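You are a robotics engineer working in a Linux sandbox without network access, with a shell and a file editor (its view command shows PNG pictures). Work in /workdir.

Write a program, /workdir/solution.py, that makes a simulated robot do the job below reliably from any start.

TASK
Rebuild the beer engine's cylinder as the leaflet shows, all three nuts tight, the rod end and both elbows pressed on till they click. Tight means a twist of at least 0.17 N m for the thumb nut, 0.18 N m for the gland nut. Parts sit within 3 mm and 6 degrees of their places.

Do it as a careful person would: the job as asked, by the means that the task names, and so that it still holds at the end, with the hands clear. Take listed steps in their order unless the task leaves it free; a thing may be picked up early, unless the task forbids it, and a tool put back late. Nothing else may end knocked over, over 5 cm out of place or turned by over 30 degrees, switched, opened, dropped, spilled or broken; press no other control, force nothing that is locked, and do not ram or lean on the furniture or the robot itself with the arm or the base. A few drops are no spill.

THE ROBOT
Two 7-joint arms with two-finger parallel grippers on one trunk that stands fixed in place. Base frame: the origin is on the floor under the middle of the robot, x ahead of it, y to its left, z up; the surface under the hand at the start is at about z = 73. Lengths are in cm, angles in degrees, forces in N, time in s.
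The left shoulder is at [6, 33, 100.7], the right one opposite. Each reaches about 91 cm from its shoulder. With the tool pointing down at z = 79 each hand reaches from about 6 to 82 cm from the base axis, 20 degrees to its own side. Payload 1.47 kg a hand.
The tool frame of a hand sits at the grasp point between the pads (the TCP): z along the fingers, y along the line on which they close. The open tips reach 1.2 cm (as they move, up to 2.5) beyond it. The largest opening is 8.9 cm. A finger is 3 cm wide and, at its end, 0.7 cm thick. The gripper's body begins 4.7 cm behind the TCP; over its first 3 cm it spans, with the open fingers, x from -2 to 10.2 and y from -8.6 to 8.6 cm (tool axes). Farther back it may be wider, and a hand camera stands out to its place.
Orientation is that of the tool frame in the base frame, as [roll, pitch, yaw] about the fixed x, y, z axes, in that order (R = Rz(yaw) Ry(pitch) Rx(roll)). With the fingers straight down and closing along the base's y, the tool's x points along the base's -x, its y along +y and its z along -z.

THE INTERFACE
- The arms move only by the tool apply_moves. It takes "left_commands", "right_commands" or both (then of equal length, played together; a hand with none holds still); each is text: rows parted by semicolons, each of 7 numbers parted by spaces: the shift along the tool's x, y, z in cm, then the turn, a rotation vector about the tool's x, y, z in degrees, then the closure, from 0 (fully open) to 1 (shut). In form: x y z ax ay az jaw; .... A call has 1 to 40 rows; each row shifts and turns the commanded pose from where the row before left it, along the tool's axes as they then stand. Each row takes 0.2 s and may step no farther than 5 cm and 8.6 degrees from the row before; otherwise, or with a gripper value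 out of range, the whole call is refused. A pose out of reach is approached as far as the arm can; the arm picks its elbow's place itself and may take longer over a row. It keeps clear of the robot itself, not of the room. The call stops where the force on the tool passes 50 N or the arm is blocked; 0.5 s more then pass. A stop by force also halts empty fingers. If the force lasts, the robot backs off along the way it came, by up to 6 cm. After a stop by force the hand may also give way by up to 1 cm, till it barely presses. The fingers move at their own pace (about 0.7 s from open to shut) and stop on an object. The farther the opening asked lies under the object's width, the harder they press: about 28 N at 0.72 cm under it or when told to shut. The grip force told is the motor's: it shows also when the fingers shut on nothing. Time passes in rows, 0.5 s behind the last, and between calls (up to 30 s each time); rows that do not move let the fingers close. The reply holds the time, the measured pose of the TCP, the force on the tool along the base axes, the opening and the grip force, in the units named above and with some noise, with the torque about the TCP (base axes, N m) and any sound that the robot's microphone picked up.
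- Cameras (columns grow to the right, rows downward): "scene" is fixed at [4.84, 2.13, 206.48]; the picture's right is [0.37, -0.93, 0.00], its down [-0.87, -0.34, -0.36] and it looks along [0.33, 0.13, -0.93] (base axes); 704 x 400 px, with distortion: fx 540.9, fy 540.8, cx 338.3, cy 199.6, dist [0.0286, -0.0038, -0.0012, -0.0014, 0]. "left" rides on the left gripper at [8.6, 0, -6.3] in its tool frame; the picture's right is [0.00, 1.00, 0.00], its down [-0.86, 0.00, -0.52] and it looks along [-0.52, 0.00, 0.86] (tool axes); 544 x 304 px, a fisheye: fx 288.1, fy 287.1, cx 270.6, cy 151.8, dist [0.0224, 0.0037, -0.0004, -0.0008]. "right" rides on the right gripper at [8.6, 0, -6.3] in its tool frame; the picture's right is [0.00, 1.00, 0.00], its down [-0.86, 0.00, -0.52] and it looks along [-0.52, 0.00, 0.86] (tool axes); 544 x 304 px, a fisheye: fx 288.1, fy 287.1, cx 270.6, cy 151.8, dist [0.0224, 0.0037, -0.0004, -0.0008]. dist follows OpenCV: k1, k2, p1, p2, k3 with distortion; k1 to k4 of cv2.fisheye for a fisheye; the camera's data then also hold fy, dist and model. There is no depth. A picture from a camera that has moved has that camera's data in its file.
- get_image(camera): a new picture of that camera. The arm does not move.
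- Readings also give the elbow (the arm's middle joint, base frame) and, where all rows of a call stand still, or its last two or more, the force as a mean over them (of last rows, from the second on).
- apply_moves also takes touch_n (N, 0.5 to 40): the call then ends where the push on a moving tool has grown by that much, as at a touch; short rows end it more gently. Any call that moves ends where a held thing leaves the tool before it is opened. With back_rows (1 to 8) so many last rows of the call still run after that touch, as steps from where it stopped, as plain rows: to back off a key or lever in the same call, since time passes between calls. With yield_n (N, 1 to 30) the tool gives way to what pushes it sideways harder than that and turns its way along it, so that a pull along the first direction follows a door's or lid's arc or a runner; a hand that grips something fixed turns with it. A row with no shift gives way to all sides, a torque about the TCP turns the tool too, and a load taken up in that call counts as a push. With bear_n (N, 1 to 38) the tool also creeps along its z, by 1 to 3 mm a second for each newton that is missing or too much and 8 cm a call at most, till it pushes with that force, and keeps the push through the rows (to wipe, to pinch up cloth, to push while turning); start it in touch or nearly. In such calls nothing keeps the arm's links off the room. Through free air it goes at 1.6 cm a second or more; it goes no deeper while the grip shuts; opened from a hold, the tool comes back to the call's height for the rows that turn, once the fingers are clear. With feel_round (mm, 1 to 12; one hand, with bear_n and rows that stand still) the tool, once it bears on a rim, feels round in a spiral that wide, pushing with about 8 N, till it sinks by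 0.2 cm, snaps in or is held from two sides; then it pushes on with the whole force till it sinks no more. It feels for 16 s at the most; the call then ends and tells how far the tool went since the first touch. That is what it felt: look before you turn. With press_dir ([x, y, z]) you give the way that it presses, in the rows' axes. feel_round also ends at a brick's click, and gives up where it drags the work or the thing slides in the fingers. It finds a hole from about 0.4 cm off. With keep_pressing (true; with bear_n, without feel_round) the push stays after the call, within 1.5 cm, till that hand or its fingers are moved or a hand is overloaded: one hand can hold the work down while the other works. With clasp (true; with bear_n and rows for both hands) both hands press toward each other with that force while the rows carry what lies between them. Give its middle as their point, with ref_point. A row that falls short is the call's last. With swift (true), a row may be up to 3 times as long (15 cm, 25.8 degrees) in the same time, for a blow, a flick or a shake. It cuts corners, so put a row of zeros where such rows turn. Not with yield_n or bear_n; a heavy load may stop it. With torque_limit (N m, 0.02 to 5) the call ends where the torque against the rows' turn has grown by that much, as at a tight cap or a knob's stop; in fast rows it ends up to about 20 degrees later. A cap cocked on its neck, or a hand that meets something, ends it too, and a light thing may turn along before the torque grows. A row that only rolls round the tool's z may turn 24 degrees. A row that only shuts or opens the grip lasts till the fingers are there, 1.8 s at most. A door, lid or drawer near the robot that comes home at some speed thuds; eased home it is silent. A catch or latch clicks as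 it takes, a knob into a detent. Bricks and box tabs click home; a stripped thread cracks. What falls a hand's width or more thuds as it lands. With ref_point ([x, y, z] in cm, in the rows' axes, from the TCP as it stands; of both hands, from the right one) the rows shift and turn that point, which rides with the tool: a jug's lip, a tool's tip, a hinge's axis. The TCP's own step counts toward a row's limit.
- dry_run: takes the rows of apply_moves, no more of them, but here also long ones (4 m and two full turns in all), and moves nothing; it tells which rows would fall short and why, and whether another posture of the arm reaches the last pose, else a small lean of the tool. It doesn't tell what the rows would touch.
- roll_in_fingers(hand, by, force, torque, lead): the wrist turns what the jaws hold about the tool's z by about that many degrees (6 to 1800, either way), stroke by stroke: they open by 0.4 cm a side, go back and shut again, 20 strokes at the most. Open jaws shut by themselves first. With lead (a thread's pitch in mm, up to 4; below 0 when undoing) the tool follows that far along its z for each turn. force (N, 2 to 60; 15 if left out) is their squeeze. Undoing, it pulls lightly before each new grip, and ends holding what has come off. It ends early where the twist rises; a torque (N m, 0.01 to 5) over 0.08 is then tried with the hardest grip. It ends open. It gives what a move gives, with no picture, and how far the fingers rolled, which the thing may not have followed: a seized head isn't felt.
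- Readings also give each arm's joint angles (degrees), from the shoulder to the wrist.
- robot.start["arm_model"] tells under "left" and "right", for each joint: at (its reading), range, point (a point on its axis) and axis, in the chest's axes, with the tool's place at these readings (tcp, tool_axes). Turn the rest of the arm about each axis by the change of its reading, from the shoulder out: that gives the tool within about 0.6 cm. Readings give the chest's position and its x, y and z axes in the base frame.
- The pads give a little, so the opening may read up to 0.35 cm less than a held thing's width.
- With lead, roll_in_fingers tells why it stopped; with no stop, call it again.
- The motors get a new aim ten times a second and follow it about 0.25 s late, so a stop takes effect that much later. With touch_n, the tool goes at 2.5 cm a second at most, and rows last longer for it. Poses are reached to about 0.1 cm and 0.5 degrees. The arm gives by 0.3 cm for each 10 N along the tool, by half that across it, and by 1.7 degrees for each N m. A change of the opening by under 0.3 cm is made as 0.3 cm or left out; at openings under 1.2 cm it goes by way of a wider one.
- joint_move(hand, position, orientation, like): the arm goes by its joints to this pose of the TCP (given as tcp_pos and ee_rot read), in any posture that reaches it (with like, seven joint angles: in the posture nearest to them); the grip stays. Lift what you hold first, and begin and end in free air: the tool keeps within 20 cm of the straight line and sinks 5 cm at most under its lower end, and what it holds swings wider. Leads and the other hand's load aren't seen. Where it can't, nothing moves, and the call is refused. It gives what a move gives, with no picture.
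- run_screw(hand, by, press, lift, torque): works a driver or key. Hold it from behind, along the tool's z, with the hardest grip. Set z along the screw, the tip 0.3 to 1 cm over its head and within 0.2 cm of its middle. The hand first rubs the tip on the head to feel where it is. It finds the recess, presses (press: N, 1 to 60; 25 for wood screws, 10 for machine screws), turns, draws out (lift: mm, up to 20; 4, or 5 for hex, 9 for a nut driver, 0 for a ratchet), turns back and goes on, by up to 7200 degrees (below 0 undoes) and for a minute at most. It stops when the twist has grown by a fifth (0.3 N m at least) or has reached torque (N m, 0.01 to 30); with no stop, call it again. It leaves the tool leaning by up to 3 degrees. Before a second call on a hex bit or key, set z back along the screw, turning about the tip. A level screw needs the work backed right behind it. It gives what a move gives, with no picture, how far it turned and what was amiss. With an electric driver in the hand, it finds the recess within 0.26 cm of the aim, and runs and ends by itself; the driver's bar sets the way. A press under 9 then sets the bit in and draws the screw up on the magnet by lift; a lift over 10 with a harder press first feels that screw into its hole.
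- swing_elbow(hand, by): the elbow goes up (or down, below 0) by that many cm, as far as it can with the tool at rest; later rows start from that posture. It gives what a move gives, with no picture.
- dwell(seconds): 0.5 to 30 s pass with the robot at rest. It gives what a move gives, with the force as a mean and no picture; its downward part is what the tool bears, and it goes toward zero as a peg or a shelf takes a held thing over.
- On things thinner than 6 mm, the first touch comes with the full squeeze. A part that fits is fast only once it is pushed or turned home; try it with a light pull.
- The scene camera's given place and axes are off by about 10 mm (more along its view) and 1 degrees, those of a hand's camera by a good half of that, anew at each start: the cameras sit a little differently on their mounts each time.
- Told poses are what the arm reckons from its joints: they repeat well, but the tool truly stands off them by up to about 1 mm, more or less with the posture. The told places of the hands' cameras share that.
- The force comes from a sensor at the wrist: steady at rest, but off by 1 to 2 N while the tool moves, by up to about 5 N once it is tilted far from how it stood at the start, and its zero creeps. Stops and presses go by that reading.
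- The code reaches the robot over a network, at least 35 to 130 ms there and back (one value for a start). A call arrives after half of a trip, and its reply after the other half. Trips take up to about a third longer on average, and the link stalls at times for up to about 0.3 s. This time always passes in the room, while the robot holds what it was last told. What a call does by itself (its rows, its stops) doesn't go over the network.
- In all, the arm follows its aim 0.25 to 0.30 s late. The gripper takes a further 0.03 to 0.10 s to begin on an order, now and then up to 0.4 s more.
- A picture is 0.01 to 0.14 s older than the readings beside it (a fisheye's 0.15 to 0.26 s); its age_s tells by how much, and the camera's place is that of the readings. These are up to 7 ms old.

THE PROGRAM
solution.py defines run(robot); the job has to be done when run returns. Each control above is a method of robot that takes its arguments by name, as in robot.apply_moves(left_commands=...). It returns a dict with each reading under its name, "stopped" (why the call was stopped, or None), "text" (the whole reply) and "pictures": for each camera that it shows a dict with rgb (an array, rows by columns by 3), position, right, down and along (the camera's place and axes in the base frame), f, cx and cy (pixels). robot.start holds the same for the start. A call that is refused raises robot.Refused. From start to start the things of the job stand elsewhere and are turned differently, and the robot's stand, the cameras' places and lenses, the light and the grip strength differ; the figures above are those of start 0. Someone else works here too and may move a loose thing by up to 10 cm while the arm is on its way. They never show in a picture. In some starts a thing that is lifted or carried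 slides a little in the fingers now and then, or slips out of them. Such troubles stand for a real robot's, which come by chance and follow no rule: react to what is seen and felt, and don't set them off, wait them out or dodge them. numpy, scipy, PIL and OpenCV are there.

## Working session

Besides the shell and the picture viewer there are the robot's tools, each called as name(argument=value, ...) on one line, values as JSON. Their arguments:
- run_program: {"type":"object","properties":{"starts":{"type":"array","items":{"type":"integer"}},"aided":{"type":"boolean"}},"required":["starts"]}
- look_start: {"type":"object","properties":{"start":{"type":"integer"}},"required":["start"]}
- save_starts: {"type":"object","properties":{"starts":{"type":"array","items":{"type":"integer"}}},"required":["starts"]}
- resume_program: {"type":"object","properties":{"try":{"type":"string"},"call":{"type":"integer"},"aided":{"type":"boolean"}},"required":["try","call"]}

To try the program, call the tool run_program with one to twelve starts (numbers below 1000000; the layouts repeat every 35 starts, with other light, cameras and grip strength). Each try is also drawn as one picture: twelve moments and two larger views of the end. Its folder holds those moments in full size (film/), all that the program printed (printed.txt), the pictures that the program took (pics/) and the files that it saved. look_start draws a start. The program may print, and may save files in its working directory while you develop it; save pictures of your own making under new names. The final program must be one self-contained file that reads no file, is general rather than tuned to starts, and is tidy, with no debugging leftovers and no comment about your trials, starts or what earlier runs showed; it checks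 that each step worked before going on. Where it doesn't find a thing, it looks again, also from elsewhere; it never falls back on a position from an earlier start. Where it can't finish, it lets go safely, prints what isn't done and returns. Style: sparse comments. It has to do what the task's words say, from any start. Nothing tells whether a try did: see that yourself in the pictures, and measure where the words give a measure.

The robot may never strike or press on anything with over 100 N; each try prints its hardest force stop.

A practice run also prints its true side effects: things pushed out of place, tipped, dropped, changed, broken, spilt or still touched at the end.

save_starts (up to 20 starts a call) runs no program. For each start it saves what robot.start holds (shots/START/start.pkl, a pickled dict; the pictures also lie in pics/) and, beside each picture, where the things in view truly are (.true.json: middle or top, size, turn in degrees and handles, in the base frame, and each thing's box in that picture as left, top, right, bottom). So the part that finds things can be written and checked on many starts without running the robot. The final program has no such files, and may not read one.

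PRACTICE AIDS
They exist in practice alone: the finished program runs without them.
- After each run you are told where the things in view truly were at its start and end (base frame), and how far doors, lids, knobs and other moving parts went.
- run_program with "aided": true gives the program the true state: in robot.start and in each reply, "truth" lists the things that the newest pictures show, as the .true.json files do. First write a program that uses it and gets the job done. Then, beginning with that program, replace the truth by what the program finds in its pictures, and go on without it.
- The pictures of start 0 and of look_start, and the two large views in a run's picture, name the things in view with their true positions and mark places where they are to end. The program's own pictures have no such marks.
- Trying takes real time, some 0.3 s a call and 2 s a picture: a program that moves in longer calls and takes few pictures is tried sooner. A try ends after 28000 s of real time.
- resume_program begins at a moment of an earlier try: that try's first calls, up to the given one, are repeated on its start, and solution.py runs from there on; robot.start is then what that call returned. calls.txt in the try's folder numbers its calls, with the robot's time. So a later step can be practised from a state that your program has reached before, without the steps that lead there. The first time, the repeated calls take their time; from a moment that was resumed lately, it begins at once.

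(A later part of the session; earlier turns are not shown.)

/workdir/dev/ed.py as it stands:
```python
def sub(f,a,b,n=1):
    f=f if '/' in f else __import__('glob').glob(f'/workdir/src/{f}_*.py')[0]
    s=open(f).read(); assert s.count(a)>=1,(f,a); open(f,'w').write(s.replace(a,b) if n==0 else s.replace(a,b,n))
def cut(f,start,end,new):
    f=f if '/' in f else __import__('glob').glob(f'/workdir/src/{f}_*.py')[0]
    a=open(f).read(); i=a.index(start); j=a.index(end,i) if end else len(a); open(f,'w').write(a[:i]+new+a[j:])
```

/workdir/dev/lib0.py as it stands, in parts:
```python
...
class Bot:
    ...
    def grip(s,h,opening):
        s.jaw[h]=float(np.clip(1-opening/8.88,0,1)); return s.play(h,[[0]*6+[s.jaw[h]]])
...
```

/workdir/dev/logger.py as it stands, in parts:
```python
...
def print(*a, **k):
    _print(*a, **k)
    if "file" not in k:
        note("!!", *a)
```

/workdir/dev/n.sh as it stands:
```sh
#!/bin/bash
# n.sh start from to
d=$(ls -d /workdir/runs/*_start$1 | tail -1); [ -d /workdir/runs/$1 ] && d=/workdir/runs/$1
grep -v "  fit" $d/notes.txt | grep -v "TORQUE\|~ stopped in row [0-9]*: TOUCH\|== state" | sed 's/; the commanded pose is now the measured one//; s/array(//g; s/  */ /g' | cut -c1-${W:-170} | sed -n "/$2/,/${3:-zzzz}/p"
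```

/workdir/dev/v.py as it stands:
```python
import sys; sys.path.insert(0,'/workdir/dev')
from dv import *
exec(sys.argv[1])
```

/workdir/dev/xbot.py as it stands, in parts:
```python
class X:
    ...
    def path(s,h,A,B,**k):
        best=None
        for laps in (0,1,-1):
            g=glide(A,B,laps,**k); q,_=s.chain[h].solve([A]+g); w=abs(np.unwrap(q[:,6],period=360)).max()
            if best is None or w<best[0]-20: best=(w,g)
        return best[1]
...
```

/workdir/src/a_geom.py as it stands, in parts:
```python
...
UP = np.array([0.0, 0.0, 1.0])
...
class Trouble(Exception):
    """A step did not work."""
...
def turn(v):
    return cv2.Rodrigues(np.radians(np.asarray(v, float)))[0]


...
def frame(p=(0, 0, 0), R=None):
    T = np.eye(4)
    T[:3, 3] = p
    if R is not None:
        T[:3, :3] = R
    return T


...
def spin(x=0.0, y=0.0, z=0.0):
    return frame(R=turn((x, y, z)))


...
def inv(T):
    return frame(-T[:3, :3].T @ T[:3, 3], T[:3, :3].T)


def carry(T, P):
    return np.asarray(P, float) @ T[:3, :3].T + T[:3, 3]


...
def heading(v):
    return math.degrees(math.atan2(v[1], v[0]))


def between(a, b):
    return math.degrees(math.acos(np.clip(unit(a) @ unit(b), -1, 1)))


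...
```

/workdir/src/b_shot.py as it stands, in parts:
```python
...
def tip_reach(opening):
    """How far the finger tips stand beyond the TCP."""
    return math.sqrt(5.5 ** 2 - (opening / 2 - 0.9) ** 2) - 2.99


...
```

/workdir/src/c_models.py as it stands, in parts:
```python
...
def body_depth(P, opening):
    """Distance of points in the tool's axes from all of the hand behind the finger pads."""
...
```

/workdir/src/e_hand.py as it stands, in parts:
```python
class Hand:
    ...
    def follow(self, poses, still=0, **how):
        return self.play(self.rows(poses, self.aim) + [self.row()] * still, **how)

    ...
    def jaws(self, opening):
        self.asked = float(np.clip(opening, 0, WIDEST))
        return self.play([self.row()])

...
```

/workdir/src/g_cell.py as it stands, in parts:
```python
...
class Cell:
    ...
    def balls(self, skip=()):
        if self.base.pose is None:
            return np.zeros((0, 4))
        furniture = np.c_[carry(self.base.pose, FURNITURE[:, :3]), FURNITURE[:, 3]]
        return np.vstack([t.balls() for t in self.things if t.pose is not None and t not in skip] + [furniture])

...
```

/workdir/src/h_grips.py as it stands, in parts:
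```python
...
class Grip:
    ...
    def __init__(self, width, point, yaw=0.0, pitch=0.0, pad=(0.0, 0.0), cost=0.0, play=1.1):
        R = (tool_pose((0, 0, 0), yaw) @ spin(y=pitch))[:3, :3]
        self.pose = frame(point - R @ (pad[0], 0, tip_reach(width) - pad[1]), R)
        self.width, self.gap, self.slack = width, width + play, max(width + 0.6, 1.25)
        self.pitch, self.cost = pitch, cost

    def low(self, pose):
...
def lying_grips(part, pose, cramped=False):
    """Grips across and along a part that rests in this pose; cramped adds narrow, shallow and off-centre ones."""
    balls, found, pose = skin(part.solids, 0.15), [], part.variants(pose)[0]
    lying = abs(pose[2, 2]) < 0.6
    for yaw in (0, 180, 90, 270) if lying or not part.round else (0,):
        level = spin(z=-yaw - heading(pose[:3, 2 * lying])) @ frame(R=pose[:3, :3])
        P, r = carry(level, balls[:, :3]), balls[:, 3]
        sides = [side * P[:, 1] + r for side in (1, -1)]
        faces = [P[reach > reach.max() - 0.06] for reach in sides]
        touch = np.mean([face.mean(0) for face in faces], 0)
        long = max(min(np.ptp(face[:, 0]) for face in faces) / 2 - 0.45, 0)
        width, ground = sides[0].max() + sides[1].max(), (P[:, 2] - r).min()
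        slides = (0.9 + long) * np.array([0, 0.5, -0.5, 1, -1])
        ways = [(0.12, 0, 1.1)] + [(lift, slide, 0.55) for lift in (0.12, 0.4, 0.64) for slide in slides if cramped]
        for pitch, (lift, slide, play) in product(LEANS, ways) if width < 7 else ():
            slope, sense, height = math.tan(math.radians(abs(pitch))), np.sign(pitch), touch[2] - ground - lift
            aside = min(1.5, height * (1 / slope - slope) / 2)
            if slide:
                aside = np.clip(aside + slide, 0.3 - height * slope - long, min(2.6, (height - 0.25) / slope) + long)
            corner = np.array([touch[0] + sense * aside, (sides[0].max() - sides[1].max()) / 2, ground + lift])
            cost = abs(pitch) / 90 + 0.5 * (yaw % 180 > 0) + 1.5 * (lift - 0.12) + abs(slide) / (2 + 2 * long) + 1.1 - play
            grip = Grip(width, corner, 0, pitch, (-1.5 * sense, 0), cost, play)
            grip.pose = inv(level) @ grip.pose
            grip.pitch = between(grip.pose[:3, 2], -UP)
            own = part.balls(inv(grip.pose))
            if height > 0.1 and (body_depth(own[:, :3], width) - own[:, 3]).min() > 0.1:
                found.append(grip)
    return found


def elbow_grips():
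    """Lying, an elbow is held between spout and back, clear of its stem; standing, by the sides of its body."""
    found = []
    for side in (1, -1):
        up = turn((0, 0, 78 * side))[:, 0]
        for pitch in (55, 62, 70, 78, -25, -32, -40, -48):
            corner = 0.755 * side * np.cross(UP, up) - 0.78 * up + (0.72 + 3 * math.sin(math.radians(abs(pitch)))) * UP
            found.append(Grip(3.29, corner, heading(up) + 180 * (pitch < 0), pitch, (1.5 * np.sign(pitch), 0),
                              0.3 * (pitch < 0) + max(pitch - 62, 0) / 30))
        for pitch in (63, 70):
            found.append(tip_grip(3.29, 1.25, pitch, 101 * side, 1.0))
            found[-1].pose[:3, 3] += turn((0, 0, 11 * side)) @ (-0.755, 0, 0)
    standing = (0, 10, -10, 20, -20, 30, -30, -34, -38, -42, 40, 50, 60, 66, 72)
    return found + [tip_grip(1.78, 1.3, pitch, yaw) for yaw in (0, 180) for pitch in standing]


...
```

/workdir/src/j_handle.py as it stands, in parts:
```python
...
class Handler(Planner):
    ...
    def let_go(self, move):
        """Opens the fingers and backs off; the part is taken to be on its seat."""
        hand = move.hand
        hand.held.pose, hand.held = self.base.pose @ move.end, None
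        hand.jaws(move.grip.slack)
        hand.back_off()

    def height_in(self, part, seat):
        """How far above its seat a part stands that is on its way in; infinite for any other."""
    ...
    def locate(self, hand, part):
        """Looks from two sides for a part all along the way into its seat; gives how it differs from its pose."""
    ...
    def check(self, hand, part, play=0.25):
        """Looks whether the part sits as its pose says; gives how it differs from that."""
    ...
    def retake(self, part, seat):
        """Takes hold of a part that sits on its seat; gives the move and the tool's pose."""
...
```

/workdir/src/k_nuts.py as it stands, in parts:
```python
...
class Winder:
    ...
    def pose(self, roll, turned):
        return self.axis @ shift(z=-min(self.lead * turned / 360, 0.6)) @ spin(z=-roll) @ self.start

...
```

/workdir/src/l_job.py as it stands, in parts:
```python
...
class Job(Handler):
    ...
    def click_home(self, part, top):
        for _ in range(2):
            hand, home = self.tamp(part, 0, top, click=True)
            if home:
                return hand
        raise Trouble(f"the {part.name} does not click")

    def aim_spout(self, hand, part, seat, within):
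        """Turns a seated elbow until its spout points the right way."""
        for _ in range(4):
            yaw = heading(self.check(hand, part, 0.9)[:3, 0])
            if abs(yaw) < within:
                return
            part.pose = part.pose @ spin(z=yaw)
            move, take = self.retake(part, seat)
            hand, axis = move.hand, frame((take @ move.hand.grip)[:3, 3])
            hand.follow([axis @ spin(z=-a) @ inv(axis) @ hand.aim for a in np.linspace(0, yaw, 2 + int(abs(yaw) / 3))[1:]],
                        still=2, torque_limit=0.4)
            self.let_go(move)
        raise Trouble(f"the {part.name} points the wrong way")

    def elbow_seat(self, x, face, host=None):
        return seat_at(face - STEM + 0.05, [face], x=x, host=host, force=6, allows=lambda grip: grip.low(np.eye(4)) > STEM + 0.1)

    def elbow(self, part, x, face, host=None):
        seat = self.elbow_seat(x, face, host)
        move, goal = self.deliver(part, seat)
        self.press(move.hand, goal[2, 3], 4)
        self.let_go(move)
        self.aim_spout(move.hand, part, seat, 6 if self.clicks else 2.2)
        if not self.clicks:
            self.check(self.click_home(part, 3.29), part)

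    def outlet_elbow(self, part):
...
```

View /tmp/m.png

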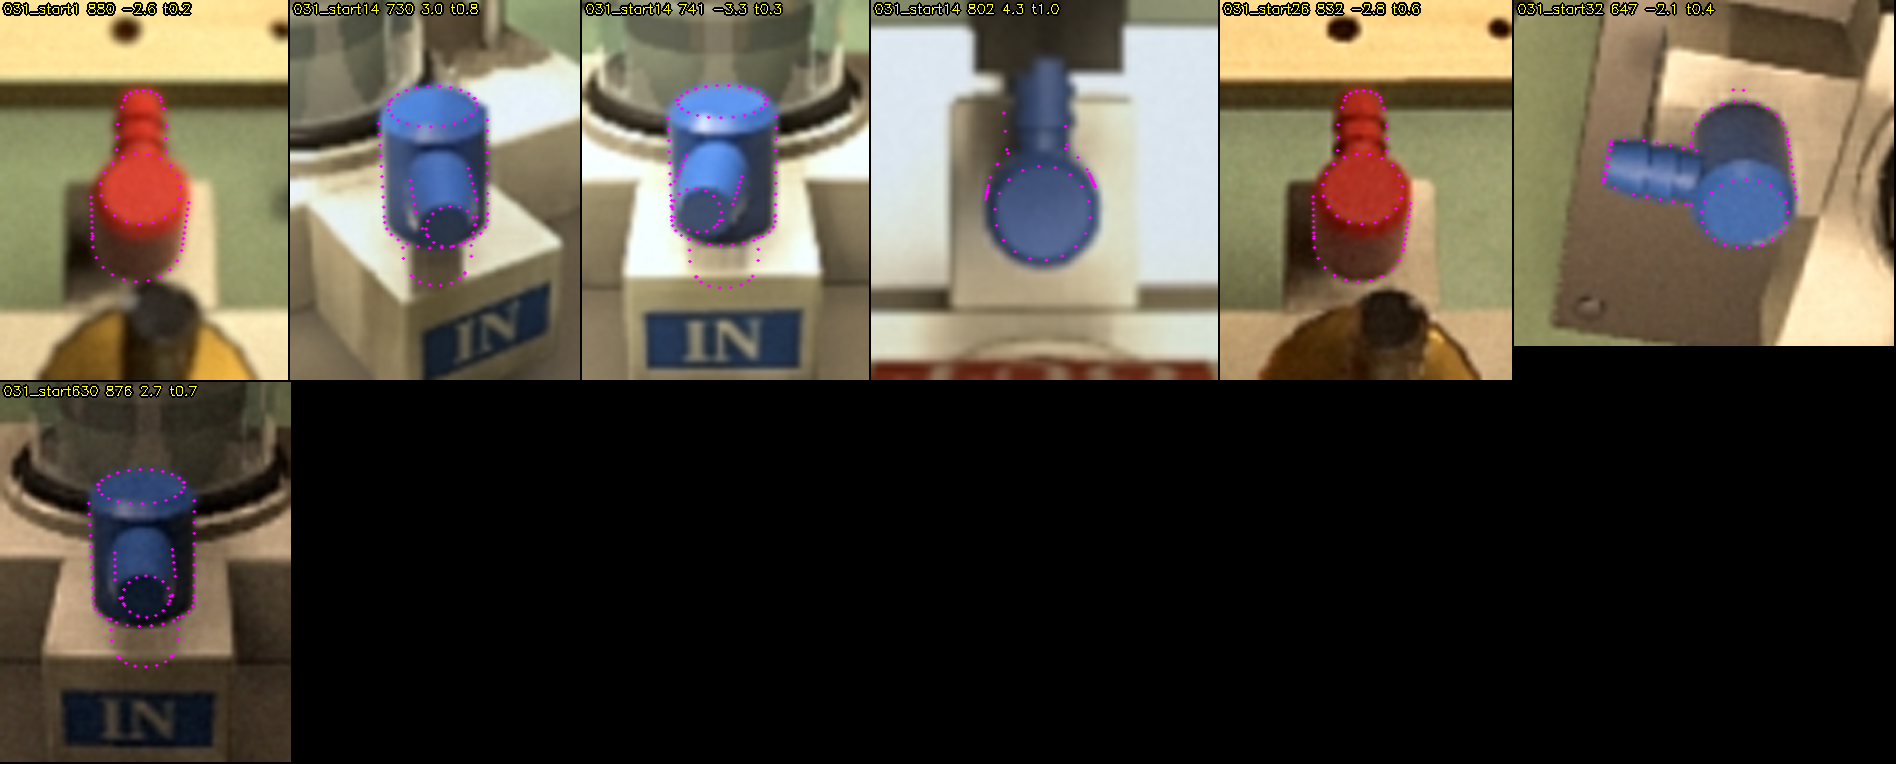

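```bash
cd /workdir && python3 - <<'EOF'
import sys; sys.path.insert(0,'dev')
from ed import *
cut('l','    def aim_spout(','    def elbow_seat(','''    def aim_spout(self, hand, part, seat, play, within):
        """Turns a seated elbow until its spout points the right way."""
        for _ in range(4):
            yaw = heading(self.check(hand, part, play)[:3, 0])
            if within < abs(yaw) < 12:
                yaw = heading(self.locate(hand, part)[:3, 0])
            if abs(yaw) < within:
                return
            part.pose = part.pose @ spin(z=yaw)
            move, take = self.retake(part, seat)
            hand, axis = move.hand, frame((take @ move.hand.grip)[:3, 3])
            hand.follow([axis @ spin(z=-a) @ inv(axis) @ hand.aim for a in np.linspace(0, yaw, 2 + int(abs(yaw) / 3))[1:]],
                        still=2, torque_limit=0.4)
            self.let_go(move)
        raise Trouble(f"the {part.name} points the wrong way")

''')
sub('l','''        self.aim_spout(move.hand, part, seat, 6 if self.clicks else 2.2)
        if not self.clicks:
            self.check(self.click_home(part, 3.29), part)
''','''        hand = move.hand
        if not self.clicks:
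            self.aim_spout(hand, part, seat, 0.9, 2.2)
            hand = self.click_home(part, 3.29)
        self.aim_spout(hand, part, seat, 0.25, 3.5)
''')
sub('l','''            if home:
                return hand
''','''            if home:
                hand.jaws(3)
                return hand
''')
EOF
for s in 14 22 31 3; do echo == $s; dev/n.sh $s "# clear" "# lower" | cut -c1-130 | head -14; done; echo; for s in 14 22 31 3; do echo == $s; dev/n.sh $s "# inlet" | grep "move\|close\|!!\|#\|sought" | cut -c1-130 | uniq -c -f1 | head -14; done
```

```text
== 14
[52] # clear_the_way
[63] close False 3.87 0.1 
[73] close False 3.87 0.1 
[83] close False 3.87 0.1 
[83] # lower_seal
== 22
[46] # clear_the_way
[59] close False 3.89 0.0 
[69] close False 3.89 0.1 
[79] close False 3.89 0.0 
[79] # lower_seal
== 31
[46] # clear_the_way
[57] close True 1.41 19.8 err [0.09 0.07 0.08] tilt 2/1
[60] hold err [0.06 0.02 0.09] tilt 1/0
[63] lower -0.09 [ 0.38 -0.52 1.6 ] err [0.07 0.01 0.09] tilt 1/0
[75] close False 3.87 0.0 
[92] sought [('outlet elbow', [-24.4, -3.9, 0.7]), 90, '(-24.4,-3.9,-0.5-1.9 y53 t90)')] merit 0.82 n 198
[107] close False 3.87 0.0 
[107] # lower_seal
== 3
[46] # clear_the_way
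[56] close False 4.4 0.1 
[66] close True 2.77 18.0 err [-0.33 0.02 0.6 ] tilt 115/90
[67] ~ stopped in row 4: the held thing left the tool
[67] !! clear_the_way: the outlet elbow has left the fingers
[81] sought [('outlet elbow', [-23.9, 12.4, 1. ]), 106, '(-23.8,12.4,-0.7-2.8 y-180 t108)')] merit 0.95 n 203
[96] close False 3.85 0.1 
[104] ~ stopped in row 1: the force on the tool passed its limit at 50 N (the readings are from after the stop)
[106] close False 3.85 0.0 
[106] # lower_seal

== 14
      1 [689] # inlet_elbow
      1 [689] move inlet elbow right p55 w3.3 s5.1 via [-19.9 0. 1.1]
      1 [700] close True 3.26 22.9 err [ 0.02 0.01 -0.07] tilt 90/91
      1 [708] move inlet elbow right p-34 w1.8 s1.7 
      1 [716] close True 1.79 19.6 err [-0.02 0.02 0.01] tilt 0/0
      1 [737] close True 1.79 20.1 err [0.03 0.11 0.17] tilt 0/0
      1 [748] close True 1.79 19.6 err [-0.01 -0.07 0.16] tilt 0/0
      1 [759] close True 1.79 19.9 err [-0.01 -0.08 0.16] tilt 0/0
      1 [770] close True 1.79 19.4 err [ 0.05 -0.02 0.16] tilt 0/0
      1 [773] !! inlet_elbow: the inlet elbow points the wrong way
      1 [780] close True 1.79 19.7 err [0.09 0.06 0.17] tilt 0/0
      1 [802] # outlet_elbow
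      1 [802] move outlet elbow left p91 w3.3 s8.7 via [-13.6 -18.7 0.9]
      1 [816] close False 3.84 0.1 
== 22
      1 [622] # inlet_elbow
      1 [622] move inlet elbow left p55 w3.3 s4.8 via [-20. 0. 1.1]
      1 [633] close True 3.29 22.5 err [ 0.1 -0.07 0. ] tilt 90/90
      1 [643] move inlet elbow right p-34 w1.8 s1.8 
      1 [656] close True 1.8 21.9 err [-0.03 0. 0.02] tilt 1/0
      1 [678] close True 1.8 19.9 err [-0.03 0.06 0.2 ] tilt 0/0
      1 [698] # outlet_elbow
      1 [698] move outlet elbow left p93 w3.3 s8.7 via [ -5.6 -20.7 0.9]
      1 [714] close False 3.79 0.1 
      1 [714] move outlet elbow left p93 w3.3 s8.7 via [ -5.6 -20.7 0.9]
      1 [724] close False 3.79 0.0 
      1 [724] move outlet elbow left p93 w3.3 s8.7 via [ -5.6 -20.7 0.9]
      1 [734] close False 3.89 0.1 
      1 [734] move outlet elbow left p93 w3.3 s8.7 via [ -5.6 -20.7 0.9]
== 31
      1 [837] # inlet_elbow
      1 [837] move inlet elbow right p55 w3.3 s5.0 via [-20. -0. 1.1]
      1 [848] close True 3.33 23.4 err [ 0.06 0.12 -0.01] tilt 90/90
      1 [858] move inlet elbow left p-34 w1.8 s1.7 
      1 [869] close True 1.79 23.6 err [-0. 0.07 0.02] tilt 0/0
      1 [898] close True 1.79 20.2 err [0.14 0.06 0.13] tilt 0/0
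      1 [921] # outlet_elbow
      1 [921] move outlet elbow left p91 w3.3 s8.9 via [-15.8 20.2 0.9]
      1 [931] close False 3.87 0.1 
      1 [931] move outlet elbow left p91 w3.3 s8.9 via [-15.8 20.2 0.9]
      1 [941] close False 3.87 0.1 
      1 [941] move outlet elbow left p91 w3.3 s8.9 via [-15.8 20.2 0.9]
      1 [951] close False 3.87 0.1 
      1 [951] move outlet elbow left p91 w3.3 s8.9 via [-15.8 20.2 0.9]
== 3
```

```bash
cd /workdir && python3 dev/v.py "
ims=[];labs=[]
for k,cs in ((14,(57,59)),(22,(53,55)),(31,(69,71)),(3,(51,53,61,63,90,92))):
    log=load_log(k)
    cs=[i for i,x in enumerate(log) if x[0]=='get_image' and cs[0]-2<=i<=cs[-1]+2]
    if k==3: cs=[cs[0],cs[3],cs[-1]]
    for i in cs[:3]:
        im=(255*(list(log[i][2]['pictures'].values())[0]['rgb'][...,::-1]/255.)**0.75).astype(np.uint8)
        ims.append(cv2.resize(im[40:,100:444],None,fx=1.3,fy=1.3,interpolation=cv2.INTER_CUBIC)[::-1,::-1]); labs.append(f'{k}:{i}')
tile(ims,labels=labs)
calls(3,52,67,'left'); calls(3,92,106,'left')
"
```

```text
52 apply 1  [ 29.92  42.98 109.98] [179.9  -0.1 -70.1] op 8.88 0.1 F [-0.2, 0.5, -0.1] M [-0.06, -0.03, 0.01] 
53 apply 1 {'touch_n': 4} [ 29.93  42.99 109.98] [179.9  -0.1 -70.1] op 8.88 0.1 F [-0.2, 0.6, -0.2] M [-0.08, -0.03, 0.01] 
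54 apply 1  [ 29.92  42.99 109.98] [179.9  -0.1 -70.1] op 8.88 0.1 F [-0.1, 0.5, 0.1] M [-0.06, -0.02, 0.0] 
55 apply 1  [ 29.93  42.98 109.98] [179.9  -0.1 -70.1] op 8.88 0.0 F [-0.1, 0.8, -0.2] M [-0.12, -0.02, 0.0] 
56 apply 1  [ 29.93  42.99 109.98] [179.9  -0.1 -70.1] op 8.88 0.0 F [0.0, 0.5, -0.1] M [-0.06, -0.01, 0.0] 
57 apply 1  [ 29.93  42.98 109.98] [179.9  -0.1 -70.1] op 8.88 0.0 F [-0.1, 0.6, -0.2] M [-0.08, -0.02, 0.0] 
58 apply 1  [ 29.92  42.99 109.98] [179.9  -0.1 -70.1] op 8.88 0.0 F [0.1, 0.4, -0.1] M [-0.06, 0.02, 0.0] 
59 joint 1 {'hand': 'right', 'position': [24.32, 8.48, 82.43], 'orientation': [179.6, 25.3, 133.2], 'like': [75.4953767526894, 18.274177296413455, 0.0, 118.69427122504207, -25.08327016971823, 59.39762396363574, -41.74511003338529]} [ 29.93  42.99 109.98] [179.9  -0.1 -70.1] op 8.88 0.0 F [0.0, 0.5, 0.0] M [-0.07, 0.0, 0.0] 
60 apply 1  [ 29.93  42.99 109.98] [179.9  -0.1 -70.1] op 8.88 0.0 F [0.0, 0.2, 0.1] M [-0.03, 0.0, 0.0] 
61 pic right
62 apply 1  [ 29.93  42.98 109.98] [179.9  -0.1 -70.1] op 8.88 0.0 F [-0.1, 0.3, 0.0] M [-0.05, -0.01, 0.01] 
63 pic right
64 apply 1  [ 29.93  42.98 109.98] [179.9  -0.1 -70.1] op 8.88 0.1 F [0.1, 0.3, 0.1] M [-0.05, 0.01, 0.01] 
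65 apply 1 {'touch_n': 4} [ 29.92  42.99 109.98] [179.9  -0.1 -70.1] op 8.88 0.1 F [0.0, 0.2, 0.0] M [-0.03, -0.01, 0.0] STOP
66 apply 1  [ 29.92  42.99 109.98] [179.9  -0.1 -70.1] op 8.88 0.0 F [-0.1, 0.0, -0.2] M [0.01, -0.03, 0.0] 
67 apply 1  [ 29.92  42.99 109.98] [179.9  -0.1 -70.1] op 8.88 0.0 F [-0.1, 0.1, 0.0] M [-0.01, -0.02, 0.0] STOP
92 apply 1  [ 29.99  42.97 110.03] [-179.8    0.   -70. ] op 8.88 0.1 F [0.1, 0.6, -0.1] M [-0.09, 0.02, 0.0] 
93 apply 1 {'touch_n': 4} [ 29.99  42.97 110.03] [-179.8    0.   -70. ] op 8.88 0.0 F [-0.1, 0.3, 0.0] M [-0.05, -0.02, 0.0] 
94 apply 1  [ 29.99  42.97 110.03] [-179.8    0.   -70. ] op 8.88 0.0 F [0.0, 0.3, 0.0] M [-0.05, 0.0, 0.0] 
95 apply 1  [ 29.99  42.97 110.03] [-179.8    0.   -70. ] op 8.88 0.1 F [-0.1, 0.3, 0.1] M [-0.04, -0.01, 0.0] 
96 apply 1  [ 29.99  42.97 110.02] [-179.8    0.   -70. ] op 8.88 0.0 F [0.0, 0.6, 0.0] M [-0.08, 0.01, 0.0] 
97 apply 1  [ 29.99  42.97 110.03] [-179.8    0.   -70. ] op 8.88 0.1 F [-0.1, 0.3, 0.0] M [-0.04, 0.0, 0.0] 
98 apply 1  [ 29.98  42.98 110.03] [-179.8    0.   -70. ] op 8.88 0.0 F [-0.1, 0.5, -0.1] M [-0.08, -0.01, 0.01] 
99 pic right
100 apply 1  [ 29.99  42.97 110.03] [-179.8    0.   -70. ] op 8.88 0.1 F [0.0, 0.4, -0.3] M [-0.06, 0.0, 0.01] 
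101 pic right
102 apply 1  [ 29.99  42.97 110.03] [-179.8    0.   -70. ] op 8.88 0.0 F [-0.1, 0.6, -0.1] M [-0.09, -0.02, 0.0] 
103 apply 1 {'touch_n': 4} [ 29.99  42.97 110.03] [-179.8    0.   -70. ] op 8.88 0.0 F [0.2, 0.4, 0.0] M [-0.06, 0.03, 0.0] 
104 apply 1  [ 29.99  42.98 110.02] [-179.8    0.   -70. ] op 8.88 0.0 F [0.2, 0.5, -0.1] M [-0.07, 0.02, 0.0] STOP
105 apply 1  [ 29.99  42.97 110.03] [-179.8    0.   -70. ] op 8.88 0.1 F [0.1, 0.5, -0.1] M [-0.07, 0.02, 0.0] 
106 apply 1  [ 29.99  42.97 110.03] [-179.8    0.   -70. ] op 8.88 0.1 F [0.1, 0.3, -0.3] M [-0.05, 0.01, 0.0] 
```

View /tmp/m.png

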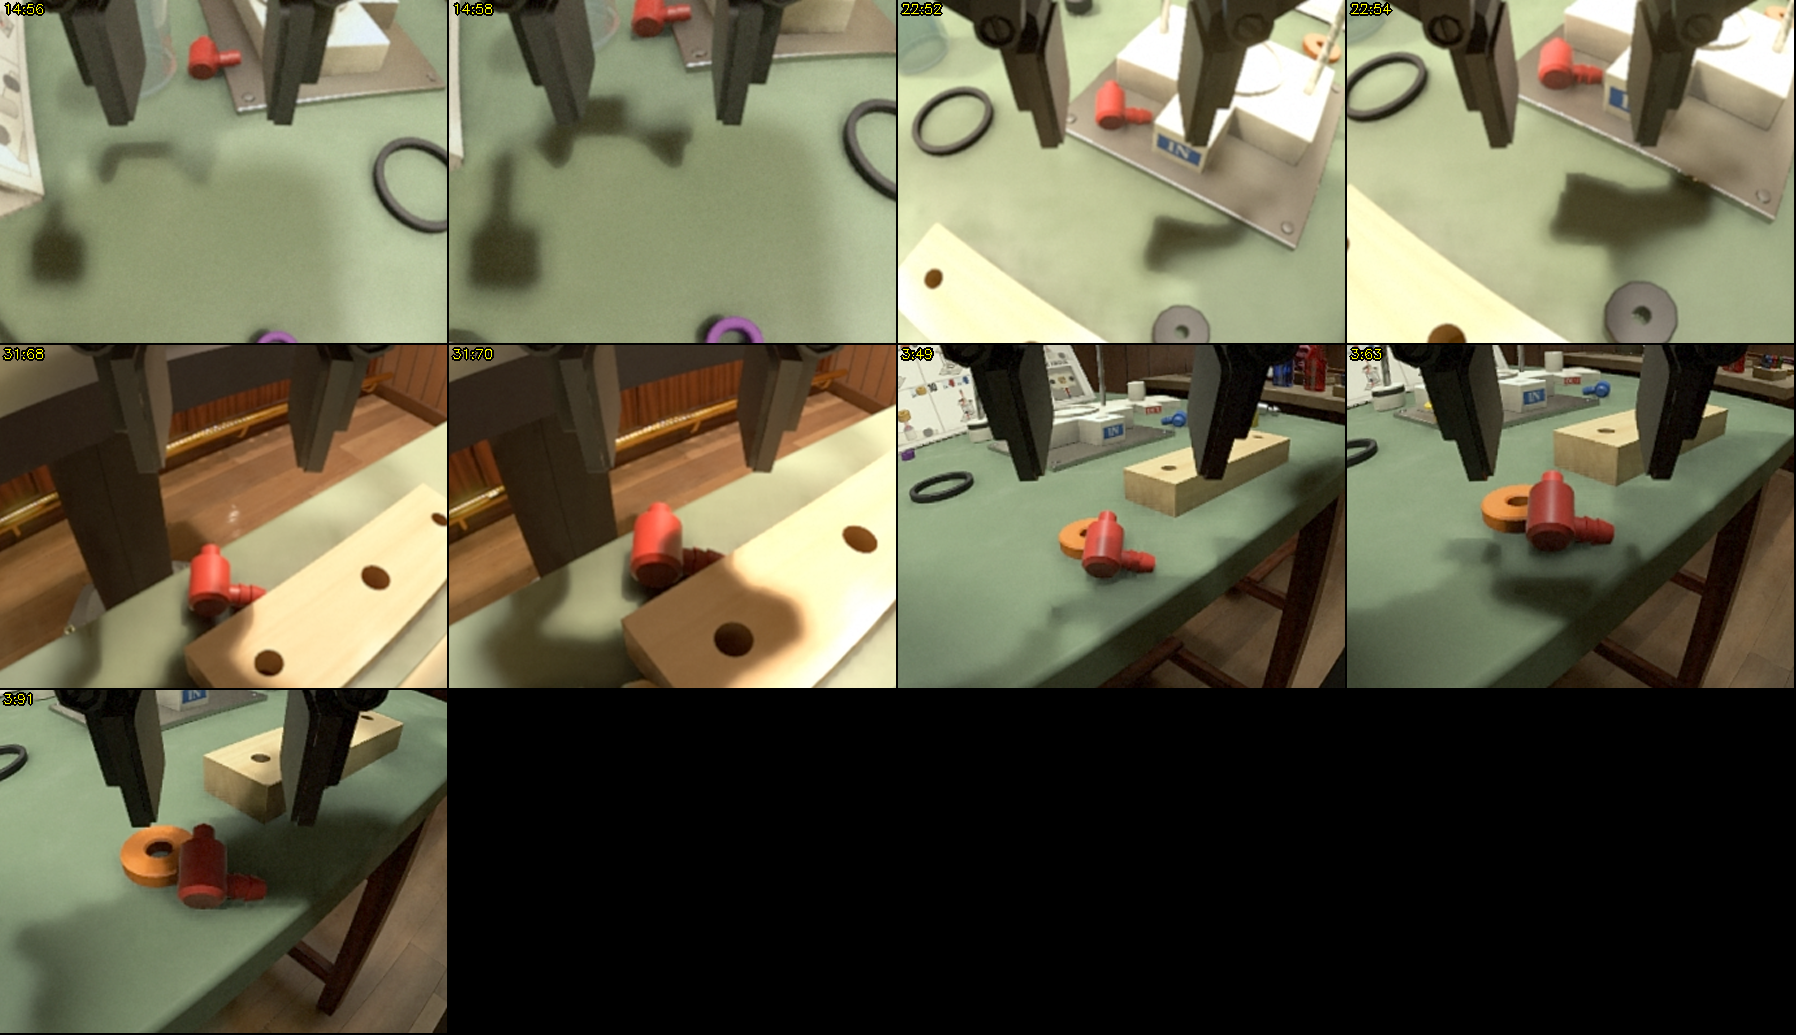

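```bash
cd /workdir && python3 dev/v.py "
calls(3,52,56,'right'); calls(3,64,67,'right'); calls(3,102,106,'right'); print(); calls(26,660,665,'right'); calls(26,751,755,'left'); calls(26,765,769,'left')
truths(26,'outlet elbow',745,769)
"; grep -h "close False" runs/03[01]*/notes.txt | awk '{print int($4*5)/5}' | sort | uniq -c;  grep -c "close False" runs/0[23]*/notes.txt | grep -v ":0"
```

```text
52 apply 2  [24.53  7.88 79.26] [177.4  28.5 132.5] op 4.44 0.2 F [-0.6, 0.3, 0.2] M [-0.03, -0.05, -0.03] 
53 apply 13 {'touch_n': 4} [25.88  6.72 75.99] [177.3  28.5 132.6] op 4.44 0.1 F [-0.7, 0.2, 0.1] M [-0.03, -0.07, -0.02] 
54 apply 1  [25.87  6.94 76.33] [177.1  28.4 132.6] op 2.37 6.6 F [-1.2, 1.8, 5.5] M [-0.13, -0.03, -0.05] 
55 apply 1  [25.83  7.   76.42] [177.2  28.5 132.6] op 4.4 0.0 F [-0.6, 0.2, -0.4] M [-0.05, -0.09, -0.03] 
56 apply 5  [23.48  8.82 81.74] [177.9  28.3 132.4] op 4.4 0.1 F [-0.5, -0.1, -0.1] M [0.02, -0.07, -0.01] 
64 apply 3  [26.17  6.41 79.44] [-177.9   16.3  135.8] op 4.4 0.1 F [-0.2, 0.2, 0.0] M [-0.02, -0.02, -0.02] 
65 apply 14 {'touch_n': 4} [26.74  5.63 76.1 ] [-177.5   16.6  136. ] op 4.4 0.0 F [-1.0, -0.4, 1.1] M [0.01, -0.06, 0.0] STOP
66 apply 1  [26.75  5.87 76.43] [-177.7   16.3  135.9] op 2.77 18.0 F [-1.1, 0.7, 7.4] M [-0.07, 0.08, -0.03] 
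67 apply 7  [26.7   5.62 77.63] [-177.5   16.4  136. ] op 2.33 0.1 F [-0.3, 0.2, 0.4] M [0.01, -0.03, -0.03] STOP
102 apply 2  [25.31  4.98 80.01] [179.7  19.9 138. ] op 3.85 0.1 F [-0.4, 0.3, 0.4] M [-0.03, -0.04, -0.03] 
103 apply 14 {'touch_n': 4} [26.21  4.16 76.52] [179.9  19.5 138.1] op 3.85 0.0 F [-0.5, 0.1, 0.3] M [-0.01, -0.06, -0.01] 
104 apply 1  [26.19  4.27 76.81] [-180.    19.4  138.2] op 2.33 0.0 F [-0.7, 0.0, 0.6] M [0.0, -0.09, 0.0] STOP
105 apply 1  [26.16  4.28 76.72] [-180.    19.4  138.2] op 3.85 0.0 F [-0.5, -0.1, 0.1] M [0.02, -0.07, -0.01] 
106 apply 5  [24.47  5.75 83.09] [179.6  19.7 138.2] op 3.85 0.0 F [-0.1, -0.1, 0.1] M [0.02, -0.02, -0.02] 

660 pic right
661 apply 2  [49.88 15.13 79.09] [-177.7   35.9 -179. ] op 4.44 0.1 F [0.4, -0.2, -0.5] M [0.04, 0.01, -0.01] 
662 apply 13 {'touch_n': 4} [52.   15.07 75.98] [-177.7   35.9 -179.1] op 4.44 0.1 F [-0.1, -0.3, -0.8] M [0.05, -0.07, 0.0] 
663 apply 1  [51.99 15.09 76.03] [-177.8   35.9 -179.1] op 2.35 0.3 F [-0.1, -0.2, 0.1] M [0.06, -0.02, 0.01] 
664 apply 1  [51.99 15.02 76.  ] [-177.7   35.9 -179. ] op 4.37 0.1 F [-0.2, -0.3, -0.6] M [0.04, -0.07, 0.0] 
665 apply 5  [47.88 15.21 81.7 ] [-177.8   35.9 -179. ] op 4.37 0.0 F [0.1, -0.5, -0.8] M [0.08, -0.06, 0.02] 
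751 apply 2  [44.73 23.27 79.28] [-178.1   28.8   59.8] op 4.44 0.0 F [0.3, 0.2, 0.3] M [0.0, 0.07, -0.03] 
752 apply 14 {'touch_n': 4} [43.77 21.71 76.07] [-178.1   28.8   59.8] op 4.44 0.1 F [0.3, 0.5, 0.6] M [-0.02, 0.07, -0.01] 
753 apply 1  [43.94 21.86 76.37] [-178.1   28.7   59.8] op 2.64 16.2 F [0.0, 1.2, 7.7] M [0.01, 0.19, 0.0] 
754 apply 1  [44.03 21.89 76.48] [-178.1   28.8   59.8] op 4.39 0.1 F [-0.2, 0.3, 0.5] M [0.0, 0.01, 0.0] 
755 apply 5  [45.44 24.58 81.79] [-178.1   28.8   59.7] op 4.39 0.1 F [-0.2, 0.5, 0.4] M [-0.02, 0.02, 0.01] 
765 apply 4  [43.75 23.58 79.25] [179.8  28.4  68.7] op 4.39 0.0 F [0.2, 0.6, 0.0] M [-0.07, 0.08, -0.02] 
766 pic left
767 apply 2  [43.79 23.58 79.22] [-179.9   28.    68.9] op 4.39 0.0 F [-0.1, 0.7, 0.6] M [-0.03, 0.02, 0.01] 
768 apply 13 {'touch_n': 4} [43.12 21.93 75.98] [-179.9   28.    68.9] op 4.39 0.0 F [-0.4, 0.6, 0.3] M [-0.05, -0.01, 0.02] 
769 apply 1  [43.13 21.94 75.99] [-179.9   28.    68.9] op 3.31 22.5 F [-0.1, 0.6, 0.4] M [-0.05, 0.02, 0.01] 
745 get_image [([42.9, 20.5, 73.7], 149.0, 90)]
753 apply_moves [([42.8, 20.6, 73.9], 139.0, 95)]
754 apply_moves [([42.6, 20.6, 73.7], 158.0, 90)]
     12 3.6
     71 3.8
      6 4.2
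     12 4.4
runs/021_start35/notes.txt:1
runs/024_start80/notes.txt:2
runs/030_start72/notes.txt:1
runs/030_start81/notes.txt:1
runs/031_start12/notes.txt:2
runs/031_start14/notes.txt:34
runs/031_start22/notes.txt:21
runs/031_start26/notes.txt:2
runs/031_start3/notes.txt:3
runs/031_start31/notes.txt:26
runs/031_start630/notes.txt:11
```

```bash
cd /workdir && python3 - <<'EOF'
import glob,re,collections,numpy as np
D=collections.defaultdict(list)
for f in glob.glob('runs/0[23]*/notes.txt'):
    cur=None
    for l in open(f):
        m=re.search(r'move (.*) (left|right) p\S+ w(\S+)',l)
        if m: cur=(m[1],m[3])
        if '# ' in l: cur=None
        m=re.search(r'close True (\S+) (\S+)',l)
        if m and cur: D[cur].append((float(m[1]),float(m[2]))); cur=None
for k,v in sorted(D.items()):
    v=np.array(v); print(k,len(v),np.percentile(v[:,0],(0,10,50,100)).round(2),np.percentile(v[:,1],(0,10,50,100)).round(0))
EOF
```

```text
('barrel', '5.4') 21 [5.29 5.29 5.37 5.41] [22. 23. 24. 28.]
('barrel seal', '0.6') 14 [0.43 0.44 0.48 0.53] [25. 25. 26. 27.]
('barrel seal', '0.9') 27 [0.87 0.89 0.92 0.97] [27. 28. 28. 28.]
('gland nut', '3.4') 12 [3.4  3.4  3.47 3.51] [24. 24. 26. 28.]
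('inlet elbow', '1.8') 14 [1.79 1.79 1.8  1.81] [20. 20. 21. 25.]
('inlet elbow', '3.3') 18 [3.26 3.27 3.31 3.33] [22. 23. 23. 28.]
('inlet valve', '1.4') 15 [1.34 1.34 1.39 1.41] [19. 19. 21. 28.]
('outlet elbow', '1.8') 10 [1.78 1.79 1.8  1.81] [20. 20. 24. 25.]
('outlet elbow', '3.3') 11 [3.26 3.27 3.31 3.33] [22. 22. 23. 28.]
('piston', '1.0') 14 [0.95 0.96 0.99 1.  ] [27. 28. 28. 28.]
('piston flap', '3.4') 14 [3.2  3.21 3.24 3.29] [ 6.  6.  8. 10.]
('rod end', '1.9') 12 [1.82 1.84 1.89 1.94] [22. 22. 23. 25.]
('rod end', '3.7') 1 [3.68 3.68 3.68 3.68] [23. 23. 23. 23.]
('rod seal', '1.8') 12 [1.41 1.43 1.44 1.52] [4. 4. 5. 6.]
('thumb nut', '2.4') 27 [2.39 2.4  2.48 2.5 ] [22. 23. 24. 28.]
('thumb nut', '2.5') 2 [2.4  2.41 2.45 2.5 ] [24. 24. 26. 28.]
('top end', '2.6') 14 [2.58 2.58 2.59 2.61] [24. 24. 25. 26.]
```

```bash
cd /workdir && python3 - <<'EOF'
import sys; sys.path.insert(0,'dev')
from ed import *
sub('h','''        self.pitch, self.cost = pitch, cost
''','''        self.pitch, self.cost, self.grounded = pitch, cost, False
''')
sub('h','''            grip.pose = inv(level) @ grip.pose
            grip.pitch = between(grip.pose[:3, 2], -UP)
            own = part.balls(inv(grip.pose))
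            if height > 0.1 and (body_depth(own[:, :3], width) - own[:, 3]).min() > 0.1:
''','''            bite = min(np.minimum(1.5 - abs(Q[:, 0]), tip_reach(width) - Q[:, 2]).max()
                       for Q in (carry(inv(grip.pose), face) for face in faces))
            grip.pose, grip.cost = inv(level) @ grip.pose, cost + 3 * max(0.4 - bite, 0)
            grip.pitch = between(grip.pose[:3, 2], -UP)
            own = part.balls(inv(grip.pose))
            if bite > 0.2 and height > 0.1 and (body_depth(own[:, :3], width) - own[:, 3]).min() > 0.1:
''')
sub('h','''        up = turn((0, 0, 78 * side))[:, 0]
''','''        up = turn((0, 0, 80 * side))[:, 0]
''')
sub('h','''                              0.3 * (pitch < 0) + max(pitch - 62, 0) / 30))
''','''                              0.3 * (pitch < 0) + max(pitch - 62, 0) / 30))
            found[-1].grounded = True
''')
EOF
python3 dev/v.py "
p=Thing('outlet elbow'); R=rests(p,360)
for g in elbow_grips()[:8]:
  for T in R:
    W=T@g.pose
    if W[2,2]<-0.3:
      tip=tip_reach(3.29); c=[carry(W,(x,y,tip)) for x in (-1.5,1.5) for y in (-1.645,1.645)]
      Q=carry(inv(g.pose),[(-2.38,0,2.5),(0.89,0,2.5),(0,0,0)])
      print(g.pitch,'corners z',np.array(c)[:,2],'spout tip in tool',Q[0],'depth %.2f'%(tip-Q[0,2]),'back',Q[1])
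"
```

```text
55 corners z [ 1.826  1.711  0.106 -0.009] spout tip in tool [0.735 1.589 2.547] depth -0.09 back [ 0.409 -1.631  2.082]
62 corners z [ 1.514  1.399  0.106 -0.009] spout tip in tool [0.561 1.589 2.543] depth -0.08 back [ 0.294 -1.631  2.042]
70 corners z [ 1.132  1.017  0.106 -0.009] spout tip in tool [0.398 1.589 2.47 ] depth -0.01 back [ 0.204 -1.631  1.937]
78 corners z [ 0.73   0.615  0.106 -0.009] spout tip in tool [0.295 1.589 2.341] depth 0.12 back [ 0.176 -1.631  1.785]
-25 corners z [-0.009  0.106  2.709  2.823] spout tip in tool [-1.384 -1.589  1.84 ] depth 0.62 back [-0.869  1.631  1.6  ]
-32 corners z [-0.009  0.106  2.534  2.649] spout tip in tool [-1.29  -1.589  2.104] depth 0.36 back [-0.808  1.631  1.803]
-40 corners z [-0.009  0.106  2.288  2.403] spout tip in tool [-1.124 -1.589  2.337] depth 0.12 back [-0.689  1.631  1.972]
-48 corners z [-0.009  0.106  1.998  2.112] spout tip in tool [-0.921 -1.589  2.488] depth -0.03 back [-0.541  1.631  2.066]
```

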